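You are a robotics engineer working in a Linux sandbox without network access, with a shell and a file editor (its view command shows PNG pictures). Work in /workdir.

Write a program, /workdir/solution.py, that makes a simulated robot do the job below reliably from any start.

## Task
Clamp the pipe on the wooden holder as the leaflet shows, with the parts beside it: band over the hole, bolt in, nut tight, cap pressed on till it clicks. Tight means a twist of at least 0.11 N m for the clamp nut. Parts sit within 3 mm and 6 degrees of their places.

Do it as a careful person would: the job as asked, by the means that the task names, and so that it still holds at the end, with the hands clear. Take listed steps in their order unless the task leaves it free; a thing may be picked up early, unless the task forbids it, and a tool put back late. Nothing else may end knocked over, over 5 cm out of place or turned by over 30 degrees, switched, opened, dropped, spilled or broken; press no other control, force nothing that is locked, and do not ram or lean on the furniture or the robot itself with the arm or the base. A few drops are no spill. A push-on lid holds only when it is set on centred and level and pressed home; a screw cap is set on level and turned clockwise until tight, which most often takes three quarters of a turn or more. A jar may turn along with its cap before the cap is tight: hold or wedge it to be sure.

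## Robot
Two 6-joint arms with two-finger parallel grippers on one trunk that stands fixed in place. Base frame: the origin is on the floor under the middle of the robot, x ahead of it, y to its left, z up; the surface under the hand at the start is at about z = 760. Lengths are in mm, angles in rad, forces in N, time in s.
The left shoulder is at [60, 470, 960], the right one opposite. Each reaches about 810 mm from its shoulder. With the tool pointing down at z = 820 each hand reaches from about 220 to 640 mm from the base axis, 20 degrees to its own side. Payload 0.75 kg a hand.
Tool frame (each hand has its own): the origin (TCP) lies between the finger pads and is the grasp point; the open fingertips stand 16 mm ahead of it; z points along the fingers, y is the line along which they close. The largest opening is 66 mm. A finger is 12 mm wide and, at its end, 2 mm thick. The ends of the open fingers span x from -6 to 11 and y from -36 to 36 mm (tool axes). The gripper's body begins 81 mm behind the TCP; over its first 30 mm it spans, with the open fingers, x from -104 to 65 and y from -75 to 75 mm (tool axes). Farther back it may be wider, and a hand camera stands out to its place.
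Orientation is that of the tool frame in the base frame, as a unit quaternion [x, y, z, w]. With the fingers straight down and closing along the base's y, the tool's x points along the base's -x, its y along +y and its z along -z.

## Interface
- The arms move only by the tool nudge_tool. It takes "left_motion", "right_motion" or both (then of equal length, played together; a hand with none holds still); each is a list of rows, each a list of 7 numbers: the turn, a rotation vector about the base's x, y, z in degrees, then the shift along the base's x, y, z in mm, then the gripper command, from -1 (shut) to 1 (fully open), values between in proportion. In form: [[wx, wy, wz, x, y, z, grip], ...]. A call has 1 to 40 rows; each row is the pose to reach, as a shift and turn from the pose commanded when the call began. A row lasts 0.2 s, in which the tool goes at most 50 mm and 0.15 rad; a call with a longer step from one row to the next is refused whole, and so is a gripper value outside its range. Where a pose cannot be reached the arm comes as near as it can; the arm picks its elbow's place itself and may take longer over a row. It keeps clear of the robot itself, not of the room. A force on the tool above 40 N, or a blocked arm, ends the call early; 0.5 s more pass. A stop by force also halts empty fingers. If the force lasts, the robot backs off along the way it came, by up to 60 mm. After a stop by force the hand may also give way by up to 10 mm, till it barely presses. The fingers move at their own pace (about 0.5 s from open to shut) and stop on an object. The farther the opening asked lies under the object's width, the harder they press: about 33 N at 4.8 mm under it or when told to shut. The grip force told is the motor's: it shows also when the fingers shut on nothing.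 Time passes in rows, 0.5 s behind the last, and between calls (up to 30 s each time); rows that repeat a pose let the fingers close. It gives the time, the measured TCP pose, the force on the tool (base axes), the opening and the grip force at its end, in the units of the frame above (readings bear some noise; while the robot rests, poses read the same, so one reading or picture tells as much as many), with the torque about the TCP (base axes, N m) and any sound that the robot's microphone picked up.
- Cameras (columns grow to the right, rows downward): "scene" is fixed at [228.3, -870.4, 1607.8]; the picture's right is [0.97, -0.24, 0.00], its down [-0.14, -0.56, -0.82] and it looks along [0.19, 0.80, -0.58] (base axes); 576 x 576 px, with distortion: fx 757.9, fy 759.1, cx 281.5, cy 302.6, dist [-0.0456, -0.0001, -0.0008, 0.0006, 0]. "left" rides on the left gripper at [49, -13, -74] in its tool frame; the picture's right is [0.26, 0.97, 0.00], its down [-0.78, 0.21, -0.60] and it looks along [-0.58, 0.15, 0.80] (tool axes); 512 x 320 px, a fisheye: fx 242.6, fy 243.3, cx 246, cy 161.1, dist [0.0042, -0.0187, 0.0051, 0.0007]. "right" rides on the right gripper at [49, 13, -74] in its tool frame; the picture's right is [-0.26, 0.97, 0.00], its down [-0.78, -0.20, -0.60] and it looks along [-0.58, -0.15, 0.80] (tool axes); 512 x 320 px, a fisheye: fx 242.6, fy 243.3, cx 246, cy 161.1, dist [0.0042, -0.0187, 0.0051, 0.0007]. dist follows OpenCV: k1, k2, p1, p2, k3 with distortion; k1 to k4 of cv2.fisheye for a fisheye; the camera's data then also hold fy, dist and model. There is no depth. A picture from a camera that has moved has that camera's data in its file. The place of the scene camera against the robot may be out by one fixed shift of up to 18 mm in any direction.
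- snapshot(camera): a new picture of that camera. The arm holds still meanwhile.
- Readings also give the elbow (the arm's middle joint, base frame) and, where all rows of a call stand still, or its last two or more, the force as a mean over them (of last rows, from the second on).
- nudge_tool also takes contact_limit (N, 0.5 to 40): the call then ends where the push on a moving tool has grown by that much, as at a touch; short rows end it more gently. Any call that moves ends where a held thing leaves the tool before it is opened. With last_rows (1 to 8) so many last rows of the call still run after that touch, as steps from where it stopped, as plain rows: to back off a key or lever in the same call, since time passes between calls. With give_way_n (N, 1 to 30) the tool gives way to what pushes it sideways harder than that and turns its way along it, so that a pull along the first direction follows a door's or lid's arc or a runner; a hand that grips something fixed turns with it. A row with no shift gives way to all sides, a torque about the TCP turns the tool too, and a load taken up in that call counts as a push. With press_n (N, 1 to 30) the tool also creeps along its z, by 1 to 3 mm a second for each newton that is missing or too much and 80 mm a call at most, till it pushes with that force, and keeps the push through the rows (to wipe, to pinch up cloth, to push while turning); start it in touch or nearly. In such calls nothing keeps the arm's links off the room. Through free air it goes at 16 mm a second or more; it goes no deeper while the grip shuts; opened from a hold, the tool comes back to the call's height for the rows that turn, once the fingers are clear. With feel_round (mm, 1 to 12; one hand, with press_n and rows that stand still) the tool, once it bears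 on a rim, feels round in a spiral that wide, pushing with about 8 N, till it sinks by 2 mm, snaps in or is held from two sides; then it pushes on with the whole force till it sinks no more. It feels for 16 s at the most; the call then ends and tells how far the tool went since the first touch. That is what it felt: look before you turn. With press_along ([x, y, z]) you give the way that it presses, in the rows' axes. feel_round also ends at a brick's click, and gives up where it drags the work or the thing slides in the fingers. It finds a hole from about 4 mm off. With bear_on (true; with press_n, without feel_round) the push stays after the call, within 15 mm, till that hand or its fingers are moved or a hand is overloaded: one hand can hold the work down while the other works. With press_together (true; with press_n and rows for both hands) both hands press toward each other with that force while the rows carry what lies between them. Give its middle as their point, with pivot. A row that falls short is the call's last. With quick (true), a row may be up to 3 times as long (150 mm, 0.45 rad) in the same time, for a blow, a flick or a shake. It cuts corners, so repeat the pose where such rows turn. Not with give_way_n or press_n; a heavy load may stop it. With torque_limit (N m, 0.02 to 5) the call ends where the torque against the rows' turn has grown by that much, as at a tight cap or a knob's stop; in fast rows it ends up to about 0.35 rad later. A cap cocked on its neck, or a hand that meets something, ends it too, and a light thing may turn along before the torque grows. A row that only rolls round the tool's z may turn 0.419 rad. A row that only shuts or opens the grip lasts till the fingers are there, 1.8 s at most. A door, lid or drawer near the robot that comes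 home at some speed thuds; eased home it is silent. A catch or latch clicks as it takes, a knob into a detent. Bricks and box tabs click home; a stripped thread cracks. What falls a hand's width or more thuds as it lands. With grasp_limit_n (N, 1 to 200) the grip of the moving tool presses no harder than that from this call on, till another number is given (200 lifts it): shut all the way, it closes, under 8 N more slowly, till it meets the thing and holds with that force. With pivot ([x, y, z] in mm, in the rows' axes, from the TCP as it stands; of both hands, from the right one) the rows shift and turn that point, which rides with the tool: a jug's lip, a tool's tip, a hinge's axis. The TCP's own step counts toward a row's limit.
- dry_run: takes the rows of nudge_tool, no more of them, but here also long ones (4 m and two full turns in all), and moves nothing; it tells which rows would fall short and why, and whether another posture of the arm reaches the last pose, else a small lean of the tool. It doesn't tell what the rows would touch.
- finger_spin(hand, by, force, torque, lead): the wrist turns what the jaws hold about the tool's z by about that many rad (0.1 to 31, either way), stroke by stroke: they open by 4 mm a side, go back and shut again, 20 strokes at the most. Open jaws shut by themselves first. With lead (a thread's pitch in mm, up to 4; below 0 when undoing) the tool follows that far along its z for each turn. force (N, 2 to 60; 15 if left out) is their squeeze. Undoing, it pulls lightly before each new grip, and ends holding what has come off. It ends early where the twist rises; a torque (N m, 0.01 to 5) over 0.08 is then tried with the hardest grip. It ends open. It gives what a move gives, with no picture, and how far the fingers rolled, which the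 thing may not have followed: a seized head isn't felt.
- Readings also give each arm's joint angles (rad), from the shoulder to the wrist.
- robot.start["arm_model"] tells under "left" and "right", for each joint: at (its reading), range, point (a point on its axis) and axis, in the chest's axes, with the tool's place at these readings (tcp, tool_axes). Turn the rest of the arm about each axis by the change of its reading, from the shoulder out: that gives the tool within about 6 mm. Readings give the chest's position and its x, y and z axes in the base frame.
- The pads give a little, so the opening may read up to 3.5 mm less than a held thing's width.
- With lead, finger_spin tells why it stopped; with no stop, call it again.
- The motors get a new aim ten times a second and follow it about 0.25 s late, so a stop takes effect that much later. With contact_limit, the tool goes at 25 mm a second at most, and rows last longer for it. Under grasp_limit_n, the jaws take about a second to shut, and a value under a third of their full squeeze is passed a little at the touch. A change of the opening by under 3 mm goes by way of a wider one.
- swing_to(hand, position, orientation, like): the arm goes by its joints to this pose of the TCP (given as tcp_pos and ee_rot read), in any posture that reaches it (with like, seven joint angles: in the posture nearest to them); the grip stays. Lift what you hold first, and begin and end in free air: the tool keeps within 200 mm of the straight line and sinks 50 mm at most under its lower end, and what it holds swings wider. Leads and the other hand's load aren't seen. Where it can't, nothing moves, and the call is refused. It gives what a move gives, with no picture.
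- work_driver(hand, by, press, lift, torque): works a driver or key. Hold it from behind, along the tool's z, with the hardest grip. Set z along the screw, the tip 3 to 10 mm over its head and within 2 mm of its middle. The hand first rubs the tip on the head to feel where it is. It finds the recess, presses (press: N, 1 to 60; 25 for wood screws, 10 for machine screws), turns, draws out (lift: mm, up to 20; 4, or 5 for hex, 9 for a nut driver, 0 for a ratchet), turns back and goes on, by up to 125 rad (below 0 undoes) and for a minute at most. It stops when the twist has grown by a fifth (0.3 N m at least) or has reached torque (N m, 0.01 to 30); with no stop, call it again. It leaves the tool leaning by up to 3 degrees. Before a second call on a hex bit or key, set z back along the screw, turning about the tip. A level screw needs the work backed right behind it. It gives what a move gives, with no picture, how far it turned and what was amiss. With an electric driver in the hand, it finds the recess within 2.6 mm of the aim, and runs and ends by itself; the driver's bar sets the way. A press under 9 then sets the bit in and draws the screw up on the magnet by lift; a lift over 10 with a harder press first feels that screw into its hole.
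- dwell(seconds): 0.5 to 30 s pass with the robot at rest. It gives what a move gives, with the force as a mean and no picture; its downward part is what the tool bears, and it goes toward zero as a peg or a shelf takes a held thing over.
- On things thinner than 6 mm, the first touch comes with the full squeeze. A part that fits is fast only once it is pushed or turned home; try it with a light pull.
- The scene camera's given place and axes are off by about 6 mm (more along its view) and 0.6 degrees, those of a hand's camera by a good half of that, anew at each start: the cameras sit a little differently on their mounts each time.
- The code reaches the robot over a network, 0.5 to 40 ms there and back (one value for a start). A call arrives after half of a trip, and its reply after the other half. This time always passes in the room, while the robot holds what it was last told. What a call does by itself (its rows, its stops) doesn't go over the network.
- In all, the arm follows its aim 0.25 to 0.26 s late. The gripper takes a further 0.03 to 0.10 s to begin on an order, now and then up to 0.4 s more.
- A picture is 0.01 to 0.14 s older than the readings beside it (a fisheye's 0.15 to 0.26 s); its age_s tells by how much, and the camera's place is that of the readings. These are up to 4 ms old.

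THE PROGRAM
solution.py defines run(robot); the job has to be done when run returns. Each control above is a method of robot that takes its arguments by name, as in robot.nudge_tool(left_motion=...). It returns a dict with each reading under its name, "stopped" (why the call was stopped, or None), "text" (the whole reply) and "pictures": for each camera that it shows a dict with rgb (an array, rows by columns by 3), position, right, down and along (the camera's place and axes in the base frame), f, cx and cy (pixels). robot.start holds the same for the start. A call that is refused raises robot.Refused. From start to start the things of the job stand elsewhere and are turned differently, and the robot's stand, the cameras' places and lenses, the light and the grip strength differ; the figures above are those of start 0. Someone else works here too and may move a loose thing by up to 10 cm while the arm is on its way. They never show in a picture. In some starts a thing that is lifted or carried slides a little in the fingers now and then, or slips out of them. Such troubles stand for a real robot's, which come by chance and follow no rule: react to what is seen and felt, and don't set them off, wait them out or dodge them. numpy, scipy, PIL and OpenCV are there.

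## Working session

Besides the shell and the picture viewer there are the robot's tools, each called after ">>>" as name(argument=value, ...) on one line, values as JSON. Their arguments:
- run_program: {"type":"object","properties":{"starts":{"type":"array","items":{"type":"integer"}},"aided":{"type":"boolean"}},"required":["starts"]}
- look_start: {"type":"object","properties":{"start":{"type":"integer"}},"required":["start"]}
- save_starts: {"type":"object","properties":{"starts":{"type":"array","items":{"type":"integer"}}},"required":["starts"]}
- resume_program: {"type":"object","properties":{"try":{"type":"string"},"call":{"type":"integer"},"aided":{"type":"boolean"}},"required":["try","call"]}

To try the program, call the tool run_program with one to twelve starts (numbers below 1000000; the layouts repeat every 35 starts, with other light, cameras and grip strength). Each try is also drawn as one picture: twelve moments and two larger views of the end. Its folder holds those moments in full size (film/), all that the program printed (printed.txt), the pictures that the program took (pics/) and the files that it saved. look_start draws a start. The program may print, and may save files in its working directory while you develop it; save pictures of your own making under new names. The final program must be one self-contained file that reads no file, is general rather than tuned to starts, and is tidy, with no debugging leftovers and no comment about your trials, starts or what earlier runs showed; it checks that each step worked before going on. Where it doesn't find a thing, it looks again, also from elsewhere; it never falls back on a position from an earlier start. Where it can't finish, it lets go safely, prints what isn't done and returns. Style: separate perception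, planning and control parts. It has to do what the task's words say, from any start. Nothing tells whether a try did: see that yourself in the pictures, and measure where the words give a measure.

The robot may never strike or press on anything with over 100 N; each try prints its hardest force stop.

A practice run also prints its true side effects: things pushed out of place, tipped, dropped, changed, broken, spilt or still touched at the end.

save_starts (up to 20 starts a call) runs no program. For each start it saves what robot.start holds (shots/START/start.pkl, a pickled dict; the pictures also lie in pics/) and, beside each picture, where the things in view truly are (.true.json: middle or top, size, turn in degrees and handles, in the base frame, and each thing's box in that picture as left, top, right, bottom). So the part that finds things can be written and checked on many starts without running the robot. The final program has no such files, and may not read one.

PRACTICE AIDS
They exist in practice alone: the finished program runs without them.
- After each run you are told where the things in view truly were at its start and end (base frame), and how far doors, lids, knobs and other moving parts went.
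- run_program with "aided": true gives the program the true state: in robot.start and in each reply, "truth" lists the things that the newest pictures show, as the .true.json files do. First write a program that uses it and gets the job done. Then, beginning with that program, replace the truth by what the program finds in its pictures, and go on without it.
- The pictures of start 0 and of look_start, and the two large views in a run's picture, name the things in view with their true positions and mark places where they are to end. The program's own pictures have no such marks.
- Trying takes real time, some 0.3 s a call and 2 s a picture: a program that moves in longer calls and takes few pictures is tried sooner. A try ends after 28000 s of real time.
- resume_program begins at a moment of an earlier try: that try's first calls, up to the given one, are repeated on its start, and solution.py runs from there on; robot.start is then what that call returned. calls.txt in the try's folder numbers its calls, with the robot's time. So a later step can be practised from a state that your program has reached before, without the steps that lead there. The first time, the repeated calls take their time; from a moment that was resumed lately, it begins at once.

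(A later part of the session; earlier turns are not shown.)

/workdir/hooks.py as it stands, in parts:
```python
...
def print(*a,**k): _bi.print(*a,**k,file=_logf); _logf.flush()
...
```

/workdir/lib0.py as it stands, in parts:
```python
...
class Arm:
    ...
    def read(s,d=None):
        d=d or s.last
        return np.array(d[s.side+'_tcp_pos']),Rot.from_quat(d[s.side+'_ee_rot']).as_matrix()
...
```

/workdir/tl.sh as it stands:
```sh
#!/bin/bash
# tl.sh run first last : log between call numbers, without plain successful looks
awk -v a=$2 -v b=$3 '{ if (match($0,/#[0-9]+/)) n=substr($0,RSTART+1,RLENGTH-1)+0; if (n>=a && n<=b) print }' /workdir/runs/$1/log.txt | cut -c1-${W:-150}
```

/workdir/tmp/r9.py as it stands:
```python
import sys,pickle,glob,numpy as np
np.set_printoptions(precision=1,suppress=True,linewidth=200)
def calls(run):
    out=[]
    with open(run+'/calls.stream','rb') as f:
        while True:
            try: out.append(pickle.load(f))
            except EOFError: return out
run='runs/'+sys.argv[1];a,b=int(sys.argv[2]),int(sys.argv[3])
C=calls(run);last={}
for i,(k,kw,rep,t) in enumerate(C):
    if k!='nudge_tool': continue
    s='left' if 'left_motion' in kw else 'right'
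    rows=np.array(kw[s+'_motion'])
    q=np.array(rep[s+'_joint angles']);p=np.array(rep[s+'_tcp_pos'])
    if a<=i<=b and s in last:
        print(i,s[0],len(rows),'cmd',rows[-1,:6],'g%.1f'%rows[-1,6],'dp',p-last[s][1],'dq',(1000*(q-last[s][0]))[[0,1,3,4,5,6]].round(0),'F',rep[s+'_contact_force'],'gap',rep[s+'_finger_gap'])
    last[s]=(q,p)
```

```bash
cd /workdir && W=150 ./tl.sh 036_start66 352 406; echo ...; W=150 ./tl.sh 036_start66 560 620
```

```text
  #352 roll 2 True q5 1.389 lag 15 M 0.17 gap 13.4 tip(-47.8 -3.2 62.3) F(3 -8 -0)
  #353 roll 2 True q5 1.414 lag 18 M 0.15 gap 13.4 tip(-48.7 -3.5 60.2) F(6 -10 1)
  #354 roll 2 True q5 1.447 lag 12 M 0.15 gap 13.4 tip(-49.3 -2.7 61.0) F(1 -4 0)
  #355 roll 2 True q5 1.471 lag 16 M 0.14 gap 13.4 tip(-49.5 -2.8 61.0) F(0 -4 -1)
  #356 roll 2 True q5 1.503 lag 12 M 0.13 gap 13.4 tip(-49.6 -2.8 61.2) F(-5 5 -1)
  #357 roll 2 True q5 1.527 lag 16 M 0.10 gap 13.4 tip(-49.9 -2.7 61.3) F(-6 5 -0)
  #358 roll 2 True q5 1.555 lag 16 M 0.15 gap 13.4 tip(-50.1 -2.7 62.6) F(-9 11 -2)
  #360 l band ok 0.35 n149 d1.0/0 (0.1 0.8 49.4) r2.2 y0 E(1.4 -0.5 0.0) T t0 y0
  #361 r band ok 0.37 n220 d0.1/1 (0.1 0.7 49.4) r1.4 y0 E(1.4 -0.6 -0.2) T t0 y0
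  #360 l nut ok 0.28 n68 d0.2/2 (-45.7 0.7 59.4) t0 y38 E(0.6 -0.6 -0.5) T t0 y159
  #362 roll -180 True q5 -1.593 lag 3 M -0.04 gap 24.5 tip(-44.9 2.4 58.3) F(-1 1 -2)
  #372 settle l False n10 q2 0.89 (-0.9 1.0 -3.3)(0.4 -2.5 0.3) F(6 -9 -2)
  #373 set_gap l 13.3 f 33.0
CENTRE  #373 t746
  #374 step l (-10.6 0.6 -0.1)(-0.1 -1.7 0.3) F(-1 -2 5) tip(-43.6 2.2 59.4)
  #375 step l (-10.1 0.7 0.0)(-1.9 -0.8 -0.0) F(1 -7 5) tip(-42.6 1.7 59.5)
  #376 step l (-8.3 0.1 0.1)(-0.3 -1.1 0.3) F(-12 13 2) tip(-40.8 1.0 59.6)
  #377 step l (-8.6 -1.6 0.2)(0.1 -2.5 0.5) F(6 -11 3) tip(-41.1 0.7 59.6)
  #378 roll 183 True q5 1.576 lag 11 M 0.21 gap 13.4 tip(-51.0 -0.5 61.7) F(-10 12 0)
  #380 l band ok 0.31 n162 d0.5/4 (0.0 -1.7 49.4) r-1.1 y0 E(1.3 -1.0 -1.0) T t1 y0
  #381 r band ok 0.39 n205 d0.3/2 (0.0 -1.4 49.4) r0.4 y-0 E(1.3 -0.7 -0.5) T t1 y0
  #380 l nut ok 0.27 n52 d0.7/3 (-46.5 -1.4 58.9) t0 y47 E(1.8 -1.7 -1.0) T t1 y-23
  #384 settle l False n3 q2 0.90 (-3.0 2.9 -0.0)(-1.0 -0.6 0.4) F(1 -2 -1)
  #385 roll -180 True q5 -1.543 lag -1 M -0.11 gap 24.8 tip(-48.8 4.2 56.7) F(4 -5 -2)
  #395 settle l False n10 q2 0.93 (-1.6 1.7 -3.7)(-0.9 -2.8 0.5) F(10 -12 -2)
Setback: the fingers did not get to the nut.
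FREE_HANDS  #395 t788
TAKE_STOCK nut #399 t801
  #401 r band ok 0.40 n195 d0.8/2 (0.1 0.1 49.4) r-0.8 y-0 E(1.4 -0.1 -0.8) T t0 y0
  #401 r bolt ok 0.34 n43 d0.6/0 (-46.9 -0.0 37.7) t0 y0 E(1.4 -0.3 -0.3) T t0 y175
  #401 r nut ok 0.30 n68 d1.3/5 (-46.7 -0.1 60.1) t1 y35 E(1.5 -0.4 0.3) T t0 y-23
  #403 r band ok 0.35 n188 d0.4/2 (0.1 0.3 49.4) r-2.0 y-0 E(1.4 0.0 -1.2) T t0 y0
  #403 r bolt ok 0.40 n49 d0.7/0 (-46.8 0.2 37.6) t0 y0 E(1.4 -0.2 -0.4) T t0 y175
  #403 r nut ok 0.42 n68 d0.9/1 (-46.7 0.3 58.9) t0 y39 E(1.6 0.0 -1.0) T t0 y-23
  #405 r band ok 0.52 n190 d0.9/1 (0.2 0.1 49.4) r-1.1 y0 E(1.5 -0.2 -0.9) T t0 y0
  #405 r bolt ok 0.31 n45 d0.3/0 (-46.9 0.3 37.9) t0 y-0 E(1.3 0.0 -0.1) T t0 y175
  #405 r nut ok 0.26 n68 d0.5/2 (-45.4 0.5 57.2) t0 y38 E(2.9 0.3 -2.7) T t0 y-23
  #405 review {'band': np.True_, 'bolt': np.True_, 'nut': np.True_}
FIT_NUT  #405 t814
REACH_FOR_NUT  #405 t814
...
  #561 roll 101 True q5 1.049 lag 16 M 0.14 gap 13.1 tip(-36.0 -3.4 62.2) F(-3 5 -0)
WRENCH  #561 t1163
  #562 roll 2 True q5 1.080 lag 13 M 0.08 gap 13.1 tip(-36.2 -3.2 62.3) F(-5 7 -1)
  #563 roll 2 True q5 1.103 lag 18 M 0.15 gap 13.1 tip(-36.0 -3.3 62.1) F(0 0 2)
  #564 roll 2 True q5 1.136 lag 13 M 0.10 gap 13.1 tip(-36.2 -3.4 62.1) F(-6 6 -1)
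  #565 roll 2 True q5 1.162 lag 15 M 0.14 gap 13.1 tip(-36.1 -3.4 62.1) F(-0 0 -1)
  #566 roll 2 True q5 1.187 lag 18 M 0.12 gap 13.1 tip(-36.3 -3.3 62.1) F(-6 8 0)
  #567 roll 2 True q5 1.218 lag 15 M 0.09 gap 13.1 tip(-36.2 -3.4 62.1) F(-4 4 -0)
  #568 roll 2 True q5 1.241 lag 19 M 0.13 gap 13.1 tip(-36.4 -3.0 62.1) F(-5 6 0)
  #569 roll 2 True q5 1.272 lag 16 M 0.11 gap 13.1 tip(-36.4 -3.0 62.0) F(2 -1 0)
  #570 roll 2 True q5 1.297 lag 19 M 0.17 gap 13.1 tip(-36.4 -2.6 62.2) F(-6 10 -0)
  #571 roll 2 True q5 1.326 lag 18 M 0.11 gap 13.1 tip(-36.4 -2.5 62.1) F(-8 12 -0)
  #572 roll 2 True q5 1.354 lag 18 M 0.15 gap 13.1 tip(-36.2 -2.6 61.9) F(8 -10 3)
  #573 roll 2 True q5 1.382 lag 18 M 0.09 gap 13.1 tip(-36.5 -2.1 62.1) F(-8 8 0)
  #575 l band ok 0.31 n143 d0.7/0 (0.0 -0.5 49.4) r2.5 y0 E(1.4 0.1 0.1) T t0 y0
  #576 r band ok 0.34 n211 d0.2/1 (-0.0 -0.6 49.3) r1.5 y0 E(1.3 -0.0 -0.2) T t0 y0
  #575 l nut ok 0.20 n68 d0.2/1 (-35.3 -0.6 57.1) t0 y51 E(-0.0 0.1 -0.7) T t0 y111
  #577 settle l True n1 q2 0.78 (0.1 1.1 -1.6)(-1.4 0.1 -0.0) F(-9 11 1)
  #578 roll -120 True q5 -0.721 lag 0 M -0.08 gap 24.3 tip(-33.5 0.4 58.8) F(2 -3 -1)
  #582 settle l True n4 q2 0.79 (0.1 -0.7 -1.6)(-1.2 -1.2 0.3) F(-1 1 -2)
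  #583 set_gap l 13.7 f 32.9
CENTRE  #583 t1192
  #584 step l (-1.9 -0.8 0.1)(-0.0 0.0 0.2) F(-1 1 0) tip(-32.6 -1.4 59.8)
  #585 step l (-3.8 -1.4 0.1)(0.2 -0.3 0.4) F(-0 -0 1) tip(-32.6 -1.2 59.8)
  #586 step l (-4.5 -2.4 -0.1)(0.4 -1.1 0.1) F(7 -11 4) tip(-32.3 -1.6 59.6)
  #587 step l (-4.7 -2.9 0.0)(0.7 -1.9 0.3) F(5 -8 1) tip(-32.4 -1.2 59.7)
  #588 push (6 0 0) F(-2 -6 1) tip(-31.5 1.2 59.8) lead(38 2 -14 15 -3 5)
  #590 roll 103 True q5 1.047 lag 16 M 0.24 gap 13.8 tip(-35.7 0.3 59.7) F(-4 4 -0)
WRENCH  #590 t1228
  #591 roll 2 True q5 1.068 lag 23 M 0.29 gap 13.8 tip(-35.9 0.5 59.8) F(-0 -0 0)
  #592 roll 2 True q5 1.094 lag 24 M 0.35 gap 13.8 tip(-35.9 0.7 59.6) F(0 -2 1)
  #594 l band ok 0.24 n142 d0.2/3 (-0.0 1.3 49.3) r-0.1 y0 E(1.3 -1.0 -0.8) T t0 y0
  #595 r band ok 0.37 n212 d0.2/1 (-0.0 1.5 49.3) r0.8 y0 E(1.3 -0.8 -0.4) T t0 y0
  #594 l nut ok 0.21 n67 d0.2/2 (-34.6 1.5 57.0) t0 y2 E(0.7 -0.9 0.1) T t0 y6
  #596 settle l True n1 q2 0.82 (0.2 1.6 -0.7)(-0.8 -1.3 0.0) F(6 -6 1)
  #597 roll -60 True q5 0.049 lag -3 M -0.10 gap 23.8 tip(-35.3 0.3 58.9) F(-3 6 -1)
  #602 settle l True n5 q2 0.81 (-0.3 -0.4 1.5)(-1.2 -2.0 0.2) F(4 -6 1)
  #603 set_gap l 13.4 f 33.3
WRENCH  #603 t1240
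  #604 roll 2 True q5 0.061 lag 15 M 0.25 gap 13.4 tip(-32.7 -0.8 62.4) F(-2 3 -0)
  #605 roll 2 True q5 0.087 lag 17 M 0.30 gap 13.4 tip(-32.9 -0.5 62.7) F(-8 11 0)
  #606 roll 2 True q5 0.108 lag 24 M 0.30 gap 13.4 tip(-32.9 -0.7 62.4) F(4 -6 0)
  #607 roll 2 True q5 0.140 lag 21 M 0.26 gap 13.4 tip(-33.3 -0.4 62.5) F(-7 9 0)
  #609 l band ok 0.29 n160 d0.3/2 (0.1 1.6 49.4) r1.0 y0 E(1.4 -0.8 -0.4) T t0 y0
  #610 r band ok 0.36 n214 d0.1/0 (-0.0 1.7 49.4) r1.2 y0 E(1.3 -0.7 -0.3) T t0 y0
  #609 l nut ok 0.20 n68 d2.0/5 (-34.2 0.5 58.4) t1 y5 E(2.2 -1.8 1.6) T t0 y6
TRUE_UP  #610 t1250
  #615 r band ok 0.44 n198 d0.7/1 (0.2 1.9 49.4) r-1.3 y-0 E(1.5 -0.4 -0.9) T t0 y0
  #615 r bolt ok 0.20 n37 d0.2/0 (-35.0 2.1 38.0) t0 y-0 E(1.3 -0.2 -0.0) T t0 y81
  #615 r nut ok 0.21 n68 d0.1/4 (-35.3 1.9 57.1) t0 y16 E(1.0 -0.4 0.2) T t0 y6
  #617 r band ok 0.34 n200 d0.3/1 (0.1 1.9 49.4) r-1.2 y-0 E(1.4 -0.4 -1.0) T t0 y0
  #617 r bolt ok 0.30 n31 d0.1/0 (-34.8 1.9 38.0) t0 y0 E(1.6 -0.5 0.0) T t0 y81
  #617 r nut ok 0.33 n67 d0.7/3 (-34.1 1.5 56.5) t0 y7 E(2.2 -0.8 -0.4) T t0 y6
  #619 r band ok 0.48 n201 d0.6/0 (0.1 1.8 49.4) r-0.4 y-0 E(1.4 -0.4 -0.7) T t0 y0
  #619 r bolt ok 0.19 n33 d0.1/0 (-34.8 1.8 38.0) t0 y0 E(1.5 -0.6 0.0) T t0 y81
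  #619 r nut ok 0.21 n68 d0.1/2 (-36.2 1.8 59.0) t0 y9 E(0.1 -0.5 2.1) T t0 y6
  #619 review {'band': np.True_, 'bolt': np.True_, 'nut': np.True_}
FIT_CAP  #619 t1277
LOCATE cap #619 t1277
INSPECT cap #619 t1277
```

```bash
cd /workdir && W=130 ./tl.sh 036_start66 196 352 | grep -v "roll 2 True\| r band\|^CENTRE\|^WRENCH"
```

```text
  #196 l band ok 0.37 n158 d0.5/1 (0.1 -0.6 49.4) r-1.1 y-0 E(1.4 0.1 -0.9) T t0 y0
  #196 l nut ok 0.32 n35 d0.0/0 (-38.5 -0.6 73.9) t1 y-45 E(1.8 0.2 0.1) T t1 y15 slip(-3 -1 -0 -0 -2 -1)
  #197 r nut ok 0.45 n27 d0.2/0 (-38.5 -0.6 74.1) t1 y-45 E(1.8 0.2 0.2) T t1 y15 slip(-3 -1 -0 -1 -2 -1)
  #198 step l (0.6 -1.4 2.6)(-1.0 -0.1 -0.2) F(-7 8 3) tip(-34.6 -5.1 68.0)
  #199 roll 60 True q5 0.918 lag 3 M 0.11 gap 13.5 tip(-40.8 -6.9 71.1) F(-9 12 -2)
  #200 step l (0.6 -1.1 1.7)(-0.5 -0.5 -0.3) F(11 -15 -3) tip(-40.3 -8.0 79.8)
  #201 l band ok 0.25 n150 d1.6/2 (0.1 -2.5 49.4) r24.4 y0 E(0.8 -0.8 0.0) T t25 y0
  #201 l nut ok 0.26 n35 d0.3/0 (-38.4 -2.0 77.9) t2 y-105 E(0.8 -0.2 0.0) T t2 y-44 slip(-3 -1 -0 -0 -2 -1)
  #202 r nut ok 0.27 n62 d0.2/1 (-38.4 -2.1 77.7) t1 y-105 E(0.9 -0.3 -0.1) T t2 y-44 slip(-3 -1 -0 -1 -2 -1)
  #203 step l (-2.4 -1.3 2.7)(-0.4 -1.8 -0.6) F(5 -7 0) tip(-37.7 -6.8 70.8)
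  #205 l band ok 0.25 n146 d0.6/2 (0.1 -1.3 49.4) r1.4 y0 E(1.4 -0.7 -0.2) T t0 y0
  #205 l nut ok 0.33 n68 d0.5/2 (-35.3 -0.9 66.2) t0 y18 E(1.0 -0.1 -0.7) T t0 y-42
TIGHTEN  #206 t448
  #207 settle l True n1 q2 0.67 (0.1 -1.3 0.8)(0.7 -0.2 -0.1) F(6 -8 0)
  #208 roll -120 True q5 -1.169 lag -15 M -0.05 gap 24.2 tip(-31.0 -2.1 65.4) F(9 -11 -1)
  #211 settle l True n3 q2 0.68 (0.3 -0.6 -0.4)(1.7 -1.2 0.0) F(3 -4 -1)
  #212 set_gap l 13.6 f 32.9
  #213 roll 157 True q5 1.574 lag -2 M 0.11 gap 13.6 tip(-40.2 -4.0 69.2) F(-1 -1 1)
  #215 l band ok 0.30 n151 d0.5/1 (0.1 -4.3 49.4) r6.3 y-0 E(1.5 -1.6 0.1) T t6 y0
  #215 l nut ok 0.35 n63 d1.1/1 (-35.5 -3.5 65.2) t1 y40 E(0.8 -0.7 -0.7) T t0 y160
  #218 settle l True n2 q2 0.68 (-0.4 0.5 0.3)(0.9 0.1 0.1) F(4 -6 1)
  #219 roll -180 True q5 -1.564 lag -11 M -0.09 gap 24.3 tip(-31.3 -1.0 63.9) F(-0 2 -2)
  #221 settle l True n2 q2 0.69 (0.4 -0.7 -0.7)(1.3 -1.3 -0.0) F(9 -11 -1)
  #222 set_gap l 13.7 f 32.8
  #223 nudge_tool: stopped in row 25 (left hand): the torque grew by the amount asked; the commanded pose is now the measured one
  #223 roll 179 False q5 1.323 lag -0 M -0.09 gap 13.7 tip(-46.8 -10.7 65.7) F(-2 4 -1)
  #237 l band ok 0.31 n144 d0.5/4 (0.1 -9.6 49.3) r3.1 y0 E(1.4 -1.0 -0.8) T t5 y0
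  #237 l nut ok 0.36 n65 d0.7/4 (-41.5 -8.9 64.5) t0 y36 E(0.8 -1.2 -1.4) T t0 y-27
  #241 settle l False n3 q2 0.67 (1.8 -0.6 4.1)(-0.0 0.5 0.3) F(3 -3 2)
  #242 roll -180 True q5 -1.485 lag -2 M -0.08 gap 24.5 tip(-36.5 -10.6 65.8) F(4 -5 -1)
  #244 settle l True n2 q2 0.68 (0.6 -1.1 -0.2)(0.4 -0.4 0.5) F(-5 5 0)
  #245 set_gap l 13.5 f 33.3
  #246 roll 175 True q5 1.567 lag 12 M 0.11 gap 13.5 tip(-48.3 -15.9 69.1) F(-5 4 2)
  #248 l band ok 0.27 n163 d0.6/4 (-0.0 -15.8 49.3) r3.8 y0 E(1.3 -0.2 -0.6) T t5 y0
  #248 l nut ok 0.35 n68 d0.4/3 (-46.1 -15.4 64.0) t0 y37 E(0.2 -0.7 -0.8) T t0 y158
  #250 settle l True n1 q2 0.68 (0.4 -1.2 1.6)(-0.9 -0.0 0.5) F(2 -3 2)
  #251 roll -180 True q5 -1.599 lag -3 M -0.10 gap 24.5 tip(-40.5 -14.0 64.6) F(2 -1 0)
  #254 settle l True n3 q2 0.69 (0.2 -0.7 -0.2)(0.0 -0.9 0.2) F(-5 7 -0)
  #255 set_gap l 13.7 f 32.9
  #256 step l (-1.1 -2.2 0.2)(0.9 1.1 0.6) F(-1 -1 -0) tip(-33.6 -0.2 64.6)
  #257 roll 181 True q5 1.571 lag 19 M 0.12 gap 13.6 tip(-39.3 -4.4 64.5) F(-3 4 0)
  #259 l band ok 0.26 n159 d0.9/0 (0.2 -4.7 49.4) r2.7 y-0 E(1.5 -1.0 0.2) T t0 y0
  #259 l nut ok 0.35 n64 d0.5/0 (-35.7 -4.6 63.1) t0 y40 E(0.6 -0.9 -0.8) T t0 y-20
  #261 roll -180 True q5 -1.573 lag 1 M -0.10 gap 24.7 tip(-33.6 -2.9 64.1) F(-3 4 -0)
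  #262 set_gap l 13.1 f 33.7
  #263 step l (-0.1 -2.9 -0.4)(0.6 -0.2 0.1) F(-0 1 -0) tip(-33.4 -1.6 64.1)
  #264 roll 181 True q5 1.560 lag 14 M 0.08 gap 13.1 tip(-37.7 -4.6 63.8) F(3 -4 -2)
  #266 l band ok 0.29 n136 d0.8/0 (0.2 -5.9 49.4) r2.2 y-0 E(1.5 -1.2 -0.0) T t0 y0
  #266 l nut ok 0.32 n68 d0.4/0 (-35.2 -5.7 62.4) t0 y40 E(0.1 -1.0 -0.5) T t0 y161
  #268 settle l True n1 q2 0.68 (1.7 -0.2 1.4)(-0.5 -0.2 0.1) F(4 -5 1)
  #269 roll -180 True q5 -1.581 lag -1 M -0.05 gap 24.7 tip(-32.7 -5.0 59.5) F(10 -12 -2)
  #276 settle l True n7 q2 0.70 (-0.1 0.4 -2.1)(0.4 -0.8 0.5) F(-3 5 -2)
  #277 set_gap l 13.5 f 32.7
  #278 step l (-1.6 -1.0 0.1)(1.3 0.0 0.3) F(-3 3 -1) tip(-34.6 0.7 62.6)
  #279 roll 182 True q5 1.564 lag 14 M 0.10 gap 13.5 tip(-38.5 -1.3 63.8) F(1 -2 1)
  #281 l band ok 0.24 n140 d0.7/2 (0.1 -1.8 49.4) r0.8 y0 E(1.4 -1.2 -0.4) T t0 y0
  #281 l nut ok 0.32 n62 d0.3/1 (-35.0 -1.7 61.8) t0 y41 E(0.3 -1.0 -1.1) T t0 y-18
  #284 settle l True n2 q2 0.70 (-0.7 1.0 1.4)(0.9 -0.0 0.3) F(-2 3 0)
  #285 roll -180 True q5 -1.573 lag -4 M -0.08 gap 24.6 tip(-34.2 0.9 64.3) F(2 -2 -0)
  #286 settle l True n1 q2 0.71 (-0.3 -0.7 -0.3)(1.3 -1.3 0.3) F(2 -1 0)
  #287 set_gap l 13.3 f 32.4
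  #288 roll 181 True q5 1.564 lag 13 M 0.07 gap 13.2 tip(-37.8 -3.4 63.1) F(-3 3 -0)
  #290 l band ok 0.27 n137 d0.8/0 (0.1 -3.5 49.4) r2.7 y0 E(1.4 -0.8 0.2) T t0 y0
  #290 l nut ok 0.32 n65 d0.5/1 (-34.9 -3.5 60.8) t0 y39 E(0.4 -0.8 -1.0) T t0 y160
  #292 roll -180 True q5 -1.581 lag 2 M -0.04 gap 24.4 tip(-31.4 0.4 58.9) F(4 -5 -2)
  #298 settle l True n6 q2 0.72 (-0.3 0.5 -1.0)(1.1 -1.3 0.2) F(-4 6 -2)
  #299 set_gap l 13.4 f 32.8
  #300 nudge_tool: stopped in row 20 (left hand): the torque grew by the amount asked; the commanded pose is now the measured one
  #300 roll 181 False q5 0.791 lag -0 M -0.06 gap 13.3 tip(-37.8 -4.5 59.1) F(2 -2 1)
  #307 l band ok 0.27 n153 d0.4/1 (-0.0 0.2 49.3) r1.7 y0 E(1.3 -1.1 -0.2) T t0 y0
  #307 l nut ok 0.26 n68 d0.5/0 (-36.8 0.5 60.0) t0 y30 E(0.5 -0.8 -0.9) T t0 y18
  #309 settle l True n1 q2 0.71 (-0.3 -0.1 0.2)(0.7 0.1 0.1) F(-4 7 -2)
  #310 roll -60 True q5 -0.134 lag -8 M -0.05 gap 24.5 tip(-34.2 -2.5 63.3) F(6 -8 0)
  #311 set_gap l 13.4 f 33.4
  #325 l band ok 0.31 n166 d0.4/3 (0.1 0.1 49.4) r-0.1 y0 E(1.4 -0.2 -0.6) T t0 y0
  #325 l nut ok 0.25 n68 d0.2/2 (-38.2 0.2 60.5) t0 y2 E(1.1 -0.1 -0.4) T t0 y3
  #329 settle l False n3 q2 0.73 (-0.6 0.7 -2.9)(0.8 -0.1 0.2) F(-2 3 -3)
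  #330 roll -120 True q5 -1.894 lag -5 M -0.08 gap 24.6 tip(-39.5 3.6 58.7) F(-2 2 -2)
  #340 settle l True n10 q2 0.75 (-1.1 1.7 -1.5)(2.0 -0.5 0.3) F(-3 3 -2)
  #341 set_gap l 13.5 f 33.1
  #342 step l (-3.7 0.9 -0.0)(-0.4 -0.7 0.2) F(7 -12 3) tip(-37.2 3.3 61.2)
  #343 step l (-3.6 1.0 -0.0)(-0.6 -1.3 0.0) F(8 -10 2) tip(-36.7 2.5 61.2)
  #344 step l (-3.6 1.4 0.1)(-0.7 -1.6 0.3) F(-1 -0 1) tip(-36.6 2.8 61.3)
  #345 step l (-3.3 1.4 0.0)(-1.0 -1.9 0.1) F(6 -10 3) tip(-36.3 2.5 61.2)
  #346 nudge_tool: stopped in row 25 (left hand): the torque grew by the amount asked; the commanded pose is now the measured one
  #346 roll 199 False q5 1.237 lag -0 M -0.09 gap 13.4 tip(-45.6 -3.1 62.6) F(3 -5 -0)
```

```bash
cd /workdir && ./py tmp/r9.py 036_start66 211 224 | cut -c1-190; ./py tmp/r9.py 036_start66 241 258 | cut -c1-190;  ./py tmp/r9.py 036_start66 340 347 | cut -c1-190; (time ./py tmp/replay.py 036_start66) 2>&1 | tail -5
```

```text
211 l 1 cmd [-0.3 -0.1  0.1  0.6 -1.   3.4] g-0.3 dp [-0.3  0.2  1.6] dq [ 0.  0. -6.  2.  9. -2.] F [3.4, -4.1, -0.6] gap 24.2
212 l 3 cmd [ 0.4  0.3 -0.1 -0.9  1.5 -2.8] g-1.0 dp [0.  0.  0.1] dq [ 0. -1.  0.  0.  0.  0.] F [-1.9, 2.0, -0.2] gap 13.6
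213 l 22 cmd [  18.6   -3.1 -155.7   -4.5   -2.    -0.4] g-1.0 dp [-7.5 -2.8  3.2] dq [    2.    -2.    -8.    30.    22. -2740.] F [-1.1, -0.9, 0.6] gap 13.6
214 l 2 cmd [-0.1  0.1 -0.1 -1.8 -1.2  3.7] g-0.3 dp [-0.4  0.7  0.3] dq [ 0.  2. -2. -2.  5. -2.] F [-6.6, 7.7, -1.8] gap 24.6
217 l 1 cmd [ 0.  -0.3 -0.1  0.8  0.1 -5.3] g-0.3 dp [ 2.1 -1.1  0.2] dq [  0.   0.  -2.  -4. -10.   0.] F [-2.5, 3.3, 0.6] gap 24.6
218 l 1 cmd [ 0.2  0.2  0.  -0.6  0.8 -1.9] g-0.3 dp [ 0.1  0.  -3.4] dq [  0.  -2.  12.   0. -12.   2.] F [4.4, -6.5, 0.6] gap 24.6
219 l 25 cmd [  22.3   -4.3 -178.5    6.3    0.2    5. ] g-0.3 dp [ 6.3  3.2 -1.9] dq [  -2.    0.    9.  -31.  -18. 3138.] F [-0.2, 2.5, -1.6] gap 24.3
220 l 1 cmd [-0.5  0.  -0.9  0.6 -1.7  2.1] g-0.3 dp [-0.6 -2.3  2.5] dq [ 0.  0. -7.  9.  2. -2.] F [-3.2, 5.7, -1.8] gap 24.8
221 l 1 cmd [ 0.5  0.4  0.1 -1.5  1.9 -2.3] g-0.3 dp [-0.7  1.  -1.6] dq [ 2.  0.  5.  0. -2. -2.] F [8.8, -10.6, -1.0] gap 24.8
222 l 3 cmd [-0.  -0.  -0.  -0.2 -0.1 -1.6] g-1.0 dp [-1.1  1.  -0.3] dq [ 0.  0.  0.  1.  9. -1.] F [-3.3, 5.6, 0.4] gap 13.7
223 l 25 cmd [  22.    -5.5 -177.9   -3.7   -2.1   -0.5] g-1.0 dp [-12.3  -9.1   0.7] dq [   14.     0.    -3.    32.     7. -2882.] F [-1.6, 4.0, -0.7] gap 13.7
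224 l 1 cmd [ 0.  -0.2 -1.6  0.3 -0.4  2.1] g-1.0 dp [-0.3  0.2  0.9] dq [  0.   0.  -5.   0.   5. -14.] F [-7.4, 10.5, -2.2] gap 13.6
241 l 1 cmd [-0.1  0.  -0.  -0.2 -0.2 -0.4] g-0.3 dp [-0.2  0.1 -0.5] dq [0. 0. 0. 0. 0. 0.] F [2.9, -3.0, 1.9] gap 24.5
242 l 25 cmd [  20.2   -8.4 -178.6    8.1   -1.1    8.9] g-0.3 dp [ 5.3  0.4 -2.8] dq [   0.    0.   13.  -21.  -28. 3133.] F [3.6, -5.4, -1.1] gap 24.5
243 l 1 cmd [ 0.3  0.5 -0.1 -1.8  1.3 -3.7] g-0.3 dp [-1.4  1.4 -1.3] dq [0. 0. 3. 4. 7. 6.] F [2.0, -3.2, 0.1] gap 24.5
244 l 1 cmd [ 0.1  0.  -0.3  0.2  0.5 -1.1] g-0.3 dp [-0.3  0.4  0.3] dq [-2.  0.  0.  0.  3.  0.] F [-5.4, 4.6, 0.0] gap 24.5
245 l 3 cmd [-0.2 -0.   0.5  0.4 -0.2  0.4] g-1.0 dp [ 0.5 -0.8  1.8] dq [ 0. -3.  0.  0. -3.  0.] F [-7.6, 10.0, -1.8] gap 13.5
246 l 24 cmd [  19.9   -9.4 -174.    -3.8   -3.6    1.5] g-1.0 dp [-10.   -6.1   2. ] dq [   10.     0.    -9.    31.    16. -3058.] F [-4.7, 4.0, 2.0] gap 13.5
247 l 2 cmd [-0.2  0.2 -0.  -5.1 -4.1  2.4] g-0.3 dp [ 4.5 -0.1  4.8] dq [ -5.   2. -17.  -5.   5.   1.] F [-8.7, 13.1, -0.2] gap 24.5
250 l 2 cmd [ 0.8 -0.7  0.4 -5.7 -2.  -9.2] g-0.3 dp [-4.6 -3.2 -7.8] dq [ 12.   0.  26. -11. -30.  23.] F [1.6, -2.9, 1.7] gap 24.5
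251 l 25 cmd [  23.    -8.7 -177.8    9.4    2.9    6.1] g-0.3 dp [ 7.   4.7 -1. ] dq [  -3.   -2.    7.  -31.   -9. 3142.] F [2.0, -1.1, 0.5] gap 24.5
252 l 1 cmd [-0.4  0.8 -0.3 -1.2  0.1 -1.8] g-0.3 dp [-2.6 -2.3 -0.4] dq [ 0.  0.  0. 17. -1.  1.] F [4.8, -5.6, 0.3] gap 24.5
253 l 1 cmd [ 0.2 -0.1  0.   0.4  0.7 -0.1] g-0.3 dp [-0.1 -0.1  0. ] dq [0. 0. 0. 0. 0. 0.] F [2.8, -5.3, -0.4] gap 24.5
254 l 1 cmd [ 0.1 -0.   0.   0.   0.4 -0. ] g-0.3 dp [-0.1  2.   0.2] dq [ 0.  0.  0. -5.  8.  0.] F [-5.2, 7.2, -0.5] gap 24.5
255 l 3 cmd [-0.1  0.   0.3  0.1  0.   0.2] g-1.0 dp [ 1.1 -0.1  0. ] dq [ 0.  0.  0. -3. -3.  0.] F [4.3, -6.5, 1.3] gap 13.7
256 l 11 cmd [ 1.5  0.9  0.4 13.1 17.4 -0.7] g-1.0 dp [ 9.2 14.3  0.2] dq [-28.  -5.  11.   7.  19. -20.] F [-1.0, -1.0, -0.1] gap 13.6
257 l 25 cmd [-18.9   6.2 178.   -7.7  -6.7   0.2] g-1.0 dp [-5.3 -4.1 -0.6] dq [    2.     3.    -9.    26.     9. -3151.] F [-3.1, 3.8, 0.4] gap 13.6
258 l 2 cmd [-0.2 -0.   0.8 -0.6 -1.8 -0. ] g-0.3 dp [0.9 0.2 0.2] dq [ 0.  2. -2. -4. -2.  2.] F [-6.3, 8.1, -1.1] gap 24.7
340 l 1 cmd [-0.1  0.  -0.  -0.  -0.2  0. ] g-0.3 dp [ 0.  -0.1  0.2] dq [0. 0. 0. 0. 0. 0.] F [-2.9, 2.9, -2.5] gap 24.6
341 l 3 cmd [ 0.8  0.6  0.3 -2.6  3.4 -5.8] g-1.0 dp [-0.5 -0.3  0. ] dq [  0. -10.  19.   4. -18.   0.] F [8.8, -13.0, 1.8] gap 13.5
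342 l 4 cmd [-0.7 -1.4  0.3  4.1 -0.9  0.1] g-1.0 dp [ 0.5 -0.4  0. ] dq [  0. -12.  24.  -6. -24.   7.] F [7.4, -11.7, 3.3] gap 13.4
343 l 4 cmd [-0.5 -0.6 -0.4  0.3 -0.8  0. ] g-1.0 dp [ 0.4 -0.7  0.1] dq [  4.  -7.  14.  -6. -18.   0.] F [7.7, -9.8, 2.5] gap 13.4
344 l 3 cmd [-0.2 -0.5  0.4 -0.2 -0.2  0. ] g-1.0 dp [0.  0.1 0.1] dq [ 0. -6. 11. -4. -8.  7.] F [-0.9, -0.1, 1.0] gap 13.4
345 l 4 cmd [-0.2 -0.3 -0.5 -0.1 -0.4  0.2] g-1.0 dp [ 0.1 -0.2  0. ] dq [  0.  -5.  12.  -2. -14.  -2.] F [6.1, -9.7, 3.2] gap 13.4
346 l 27 cmd [-24.1   7.6 158.6  -6.2  -2.7  -1. ] g-1.0 dp [-8.9 -5.2  1.1] dq [    8.    -5.     5.    28.     3. -3148.] F [3.4, -5.0, -0.4] gap 13.4
347 l 1 cmd [ 0.1 -0.2 -1.6  0.3 -0.4  2.1] g-1.0 dp [-0.3  0.  -0.1] dq [  0.   0.   0.   2.   0. -11.] F [-2.1, 2.0, -1.7] gap 13.4
036_start66 659 660

real	0m31.438s
user	0m29.776s
sys	0m1.403s
```

```bash
cd /workdir && cat > tmp/nx1.py <<'E'
import glob,re,sys
for f in sorted(glob.glob('runs/%s_*/log.txt'%sys.argv[1])):
    L=open(f).read().split('\n');on=False;out=[];r=0;side='?'
    for l in L:
        if l.startswith('TIGHTEN'): on=True
        if l.startswith(('TRUE_UP','Setback')):
            if on: out.append('|')
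            on=False
        if not on: continue
        m=re.match(r'\s+#\d+ . band \S+ \S+ \S+ \S+ \(([^)]*)\) r(\S+)',l)
        if m: r=float(m[2])
        m=re.match(r'\s+#\d+ (.) nut \S+ \S+ \S+ \S+ \(([^)]*)\)',l)
        if m: p=[float(x) for x in m[2].split()];side=m[1];out.append('%.0f%s '%(-p[0]-34,'^'*(r>5)))
        m=re.match(r'\s+#\d+ roll (\S+) False',l)
        if m: out.append('S%.0f:'%p[2])
        if ' push ' in l: out.append('P')
    print(f.split('/')[1][1:].replace('_start',':'),side,''.join(out))
E
./py tmp/nx1.py '03[1246]'; grep -n "^BOLT_X\|^NUT_SEAT\|THREAD_START =\|^NUT_PAD\|BOLT_X, BOLT_Z =\|NUT_SEAT, " src/*.py
```

```text
31:142 l 1 1 2 4 3 5 4 3 2 5 3 4 4 4 4 5 2 3 5 4 2 4 2 5 2 2 4 3 4 1 4 0 0 P0 S57:0 0 |
31:146 r 3 -0 2 -1 0 -0 0 -0 -0 -0 -0 1 1 0 -0 S57:0 0 |
31:147 l 2 1 2 2 1 1 1 S61:3 4 4 2 2 1 S57:0 0 |
31:148 l 1 1 1 1 S61:6 S60:6 6 2 2 S57:0 0 |
31:150 l 0 0 0 1 2 1 1 S57:0 0 |
31:151 l 1 0 0 0 0 1 2 S57:0 0 |
31:152 l 0 S65:8 -0 0 0 1 1 S58:-0 -0 |
31:153 l 1 1 2^ 2 4 2 2 S58:-0 -0 |
31:154 l 0 0 1 1 0 0 0 S57:0 0 |
31:155 l 0 0 0 0 0 0 0 0 0 0^ 0 0 0 0 0 0 0^ 0 0 0 1 0 0 1 0 0 0 0 1 0 0 0 1 P0 PS57:0 1 |
32:152 l 0 0 0 1 0 1 1 1 1 1 1 0 S58:-0 -0 |
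32:156 l 1 1 1 1 3 4 2 S57:0 -0 |
32:157 l 0 1 1 1 0 0 1 1 1 1 1 1 S58:0 0 |
32:158 l 1 1 1 1 2 4 4 S57:0 0 |
32:159 r 1 1 1 1 1 1 1 1 1 1 1 1 0 1 1 0 1 0 0 1 0 1 0 0 0 0 0 1 1 1 1 0 0 0 S57:0 0 |
32:161 l 0 0 0 1 1 2 1 2 0 0 1 0 S58:0 0 |
32:162 l 1 3 2 3 2 2 1 S57:0 0 |
32:163 l 0 0 1 0 2 2 1 1 1 1 2 2 PS58:1 1 |
32:164 l 1 2 2 1 1 0 0 S58:-0 0 |
32:165 l 0 1 1 0 1 1 2 PS58:0 0 |
34:128 l 1 1 1 0 1 1 2 1 2 1 1 -0 S58:-0 0 |
34:163 l 1 1 0 2 1 1 2 1 1 1 1 0 S58:0 0 |
34:37 l 3 4 3 4 4 2 3 3 4 4 3 2 4 3 4 4 2 4 3 3 3 3 4 3 2 5 2 4 2 4 1 1 0 0 PS57:0 1 |
34:40 r 1 1 2 3 2 3 4 4 4 3 4 4 5 2 2 4 4 3 4 2 3 5 3 3 3 3 4 3 4 3 3 2 -0 0 S57:0 1 |
34:41 r 1 0 0 0 1 1 0 S58:1 1 |
34:50 l 0 0 1 2 4 1 1 1 1 1 1 0 PS58:-0 0 |
34:54 r 2 1 1 2 2 2 2 1 1 2 2 2 3 3 3 3 1 0 1 0 0 0 1 1 1 0 1 1 0 0 1 2 0 0 S57:0 0 |
34:58 l 4 3 2 1 2 1 1 1 S60:6 11 7 4 PS58:1 0 |
34:59 l 2 1 2 3 4 3 1 0 S57:0 -0 |
34:75 r 2 2 3 3 4 2 3 3 3 3 2 3 2 2 1 2 1 2 1 1 1 1 1 1 1 2 2 2 1 2 1 1 1 0 S57:1 0 |
36:61 l 0 1 1 2 3 3 2 S58:0 0 |
36:62 l 2 2 2 2 2 3 4 S57:0 0 |
36:63 l 0 1 2 2 2 4 2 S58:0 -0 |
36:64 l 1 0 0 2 3 4 4 PS57:-0 0 |
36:65 ? 
36:66 l 2^ S65:8^ 12 2 1 1 1 S61:3 4 S60:12 12 |P9 S58:4 6 S58:2 2 P1 P1 0 |
36:69 l -0 0 2 2 3 2 3 S58:0 0 |
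36:70 l 4 2 0 0 0 1 0 S58:-1 1 |
36:73 l 1 1 2 3 4 2 2 S57:0 0 |
36:74 l 0 0 0 1 1 2 1 S57:0 0 |
src/c_models.py:127:BOLT_X, BOLT_Z = SLOT_END - 6, BLOCK_Z + 1   # where the bolt stands when it is home in the slots
src/c_models.py:128:NUT_SEAT = PIPE_Z + LUG_TOP
src/c_models.py:129:THREAD_START = BOLT_Z + BOLT_H - 1.2         # the nut's height when it has just caught the thread
src/f_eyes.py:205:    def find_nut_on_bolt(self, pictures, heights=np.linspace(NUT_SEAT, THREAD_START, 6), cost_of_shift=0.04):
src/i_grasp.py:9:NUT_PAD = np.array([2.8, 0, TIP_Z - 2.2])   # the middle of the pads' ends; off it, a twisted nut creeps out
src/m_spanner.py:122:        eyes.find_nut_on_bolt(from_above, [max(NUT_SEAT, self.height)], 0.15)
src/n_job.py:346:        height = max(NUT_SEAT, self.place_of('nut')[2, 3] - 1.5)
```

```bash
cd /workdir && for r in 034_start58 031_start148 031_start147 031_start152; do echo == $r; n=$(grep -n "torque grew" runs/$r/log.txt | head -1 | cut -d: -f1); sed -n "$((n-7)),$((n+38))p" runs/$r/log.txt | grep -v "roll 2 True\| r band\|^CENTRE\|torque grew" | cut -c1-110 | head -$([ $r = 034_start58 ] && echo 26 || echo 14); done
```

```text
== 034_start58
  #315 l band ok 0.30 n139 d0.1/1 (-0.0 -4.5 49.3) r-0.6 y-0 E(1.3 -0.7 -0.9) T t0 y0
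  #315 l nut ok 0.29 n68 d0.7/1 (-35.1 -4.0 59.7) t0 y51 E(1.2 -0.3 -0.2) T t0 y171
  #317 roll -180 True q5 -1.562 lag -6 M -0.03 gap 24.1 tip(-33.6 -2.3 64.4) F(5 -4 0)
  #318 settle l True n1 q2 0.80 (-0.1 -0.2 -0.6)(0.1 -1.3 0.1) F(7 -7 -0)
  #319 set_gap l 13.8 f 33.2
  #320 roll 180 False q5 0.817 lag -0 M -0.04 gap 13.8 tip(-38.1 -9.0 62.4) F(4 -4 0)
WRENCH  #320 t808
  #334 l band ok 0.29 n155 d0.5/1 (-0.1 -7.0 49.3) r1.7 y0 E(1.2 -0.4 -0.2) T t0 y0
  #334 l nut ok 0.27 n68 d0.4/1 (-39.5 -6.8 59.4) t0 y11 E(1.8 -0.1 -0.5) T t0 y12
  #336 settle l True n1 q2 0.79 (0.4 1.1 -0.8)(-0.6 -0.3 0.4) F(-2 4 -3)
  #337 roll -180 True q5 -2.025 lag 1 M -0.07 gap 24.4 tip(-36.8 -1.7 58.8) F(1 -1 -2)
  #347 settle l False n10 q2 0.83 (-0.2 0.4 -3.2)(-0.6 -0.7 0.3) F(12 -12 -2)
  #348 set_gap l 13.5 f 33.1
  #349 step l (-6.1 -2.7 0.1)(1.3 -0.9 0.3) F(3 -5 -0) tip(-40.1 0.9 59.1)
  #350 step l (-6.3 -4.7 0.0)(-0.1 0.1 -0.0) F(6 -10 1) tip(-39.8 1.6 58.9)
  #351 step l (-6.3 -4.6 0.1)(0.4 -0.8 -0.0) F(7 -9 2) tip(-39.8 2.0 59.0)
  #352 step l (-6.6 -4.2 0.4)(1.2 -1.7 0.2) F(3 -4 -1) tip(-40.1 2.4 59.3)
  #353 roll 207 True q5 1.555 lag 25 M 0.15 gap 13.5 tip(-48.8 -3.1 59.1) F(2 -3 2)
  #355 l band ok 0.24 n152 d0.3/0 (0.0 -2.9 49.3) r-2.7 y0 E(1.3 -1.2 -1.5) T t0 y0
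  #355 l nut ok 0.28 n60 d1.1/4 (-45.4 -2.1 57.8) t0 y46 E(0.9 -0.4 -1.1) T t0 y166
  #359 settle l False n3 q2 0.89 (-2.0 3.5 0.6)(0.6 -0.6 -0.0) F(-3 4 -2)
  #360 roll -180 True q5 -1.587 lag -6 M -0.10 gap 24.8 tip(-48.4 1.8 59.5) F(5 -5 -2)
  #364 settle l True n4 q2 0.90 (-1.6 -0.1 -0.2)(0.6 -1.8 0.4) F(-4 4 -3)
  #365 set_gap l 13.4 f 33.1
  #366 step l (-8.5 -2.4 0.0)(0.6 -1.6 0.2) F(4 -6 1) tip(-42.5 -1.3 60.2)
  #367 step l (-8.2 -4.2 -0.0)(-1.1 -0.4 -0.0) F(5 -10 5) tip(-41.8 -0.7 60.1)
== 031_start148
  #403 l nut ok 0.25 n66 d0.8/1 (-35.2 1.2 60.7) t0 y51 E(1.1 -0.1 -0.1) T t0 y42
  #405 settle l True n1 q2 1.10 (-0.3 1.1 1.1)(-0.3 -1.9 -0.9) F(-8 8 1)
  #407 roll -300 True q5 -2.583 lag -28 M -0.09 gap 23.3 tip(-38.0 4.5 63.6) F(3 -4 -2)
  #411 settle l True n4 q2 1.12 (-0.5 -0.9 -1.0)(-0.5 -2.8 -0.2) F(8 -9 -1)
  #412 set_gap l 13.6 f 23.7
  #413 roll 297 False q5 0.925 lag -0 M -0.08 gap 13.5 tip(-40.2 -2.3 64.7) F(1 -0 -0)
WRENCH  #413 t888
  #427 l band ok 0.28 n147 d0.7/2 (-0.0 1.1 49.3) r0.5 y-0 E(1.3 -1.2 -0.5) T t0 y0
  #427 l nut ok 0.21 n68 d0.6/2 (-40.3 1.6 60.0) t0 y8 E(1.0 -0.7 0.2) T t0 y184
  #429 roll -180 True q5 -1.892 lag -10 M -0.14 gap 23.8 tip(-40.9 2.9 59.8) F(7 -7 -2)
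  #436 settle l True n7 q2 1.13 (0.9 -1.7 -1.5)(-2.0 -1.5 -0.0) F(1 -2 -3)
  #437 set_gap l 13.6 f 24.0
  #438 step l (-0.2 -1.7 0.1)(-0.8 -0.9 0.2) F(7 -8 2) tip(-34.6 -0.5 61.1)
  #439 roll 257 False q5 0.607 lag -0 M -0.04 gap 13.5 tip(-37.3 -4.0 63.6) F(3 -3 0)
== 031_start147
  #282 l nut ok 0.29 n64 d0.8/2 (-34.8 -1.8 60.7) t0 y42 E(0.5 -0.1 -0.2) T t0 y-19
  #284 settle l True n1 q2 0.84 (-0.2 -0.3 0.7)(-0.3 -1.2 0.1) F(-2 3 -1)
  #285 roll -180 True q5 -1.569 lag -10 M -0.07 gap 24.4 tip(-31.1 0.1 62.3) F(3 -4 -1)
  #287 settle l True n2 q2 0.85 (-0.3 -0.2 -1.2)(0.7 -2.6 0.0) F(1 -1 -0)
  #288 set_gap l 13.6 f 33.0
  #289 roll 179 False q5 0.654 lag 0 M -0.02 gap 13.5 tip(-37.9 -5.2 63.1) F(-4 5 0)
WRENCH  #289 t691
  #298 l band ok 0.32 n163 d0.6/2 (-0.1 -2.7 49.3) r1.2 y0 E(1.2 -1.1 -0.3) T t0 y0
  #298 l nut ok 0.23 n68 d0.6/1 (-36.6 -2.3 60.1) t0 y19 E(1.7 -0.6 0.3) T t0 y200
  #300 settle l True n1 q2 0.85 (-0.6 0.4 0.2)(-0.7 -0.7 0.5) F(-3 3 -0)
  #301 roll -60 True q5 -0.194 lag -6 M -0.09 gap 24.3 tip(-34.7 -5.8 63.8) F(5 -5 0)
  #302 settle l True n1 q2 0.85 (-0.7 -0.4 0.2)(-0.9 -1.5 0.4) F(-1 0 -0)
  #303 set_gap l 13.4 f 33.1
WRENCH  #303 t713
== 031_start152
  #330 l nut ok 0.31 n61 d0.3/0 (-34.1 -0.0 65.1) t0 y50 E(1.3 0.7 0.3) T t0 y48
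  #333 settle l True n2 q2 0.81 (-0.6 -0.3 0.9)(-0.9 -1.3 0.6) F(-12 12 -1)
  #335 roll -300 True q5 -2.613 lag 3 M -0.10 gap 23.7 tip(-37.7 4.2 61.8) F(-4 5 -2)
  #339 settle l True n4 q2 0.83 (1.0 -1.1 -1.0)(-1.2 -2.3 0.4) F(12 -13 -2)
  #340 set_gap l 13.6 f 22.6
  #341 roll 300 False q5 1.108 lag -0 M -0.04 gap 13.5 tip(-40.4 -4.7 67.0) F(-9 9 -1)
WRENCH  #341 t743
  #355 l band ok 0.27 n165 d0.3/3 (0.1 -1.1 49.3) r4.8 y0 E(1.4 -0.5 -0.3) T t5 y0
  #355 l nut ok 0.23 n68 d0.6/2 (-41.7 -0.7 63.9) t0 y-2 E(0.6 0.0 0.0) T t0 y177
  #359 settle l True n3 q2 0.81 (-0.6 0.7 -1.3)(-0.4 -1.1 0.1) F(-7 6 -3)
  #360 roll -240 True q5 -2.758 lag -1 M -0.08 gap 23.6 tip(-42.3 2.6 63.4) F(-2 2 -2)
  #361 settle l True n1 q2 0.82 (0.3 0.5 -0.9)(0.9 -1.4 0.0) F(-1 2 -1)
  #362 set_gap l 13.7 f 23.2
  #363 step l (-0.4 -0.7 -0.3)(-0.0 -1.6 0.6) F(10 -11 2) tip(-36.3 0.8 63.4)
```

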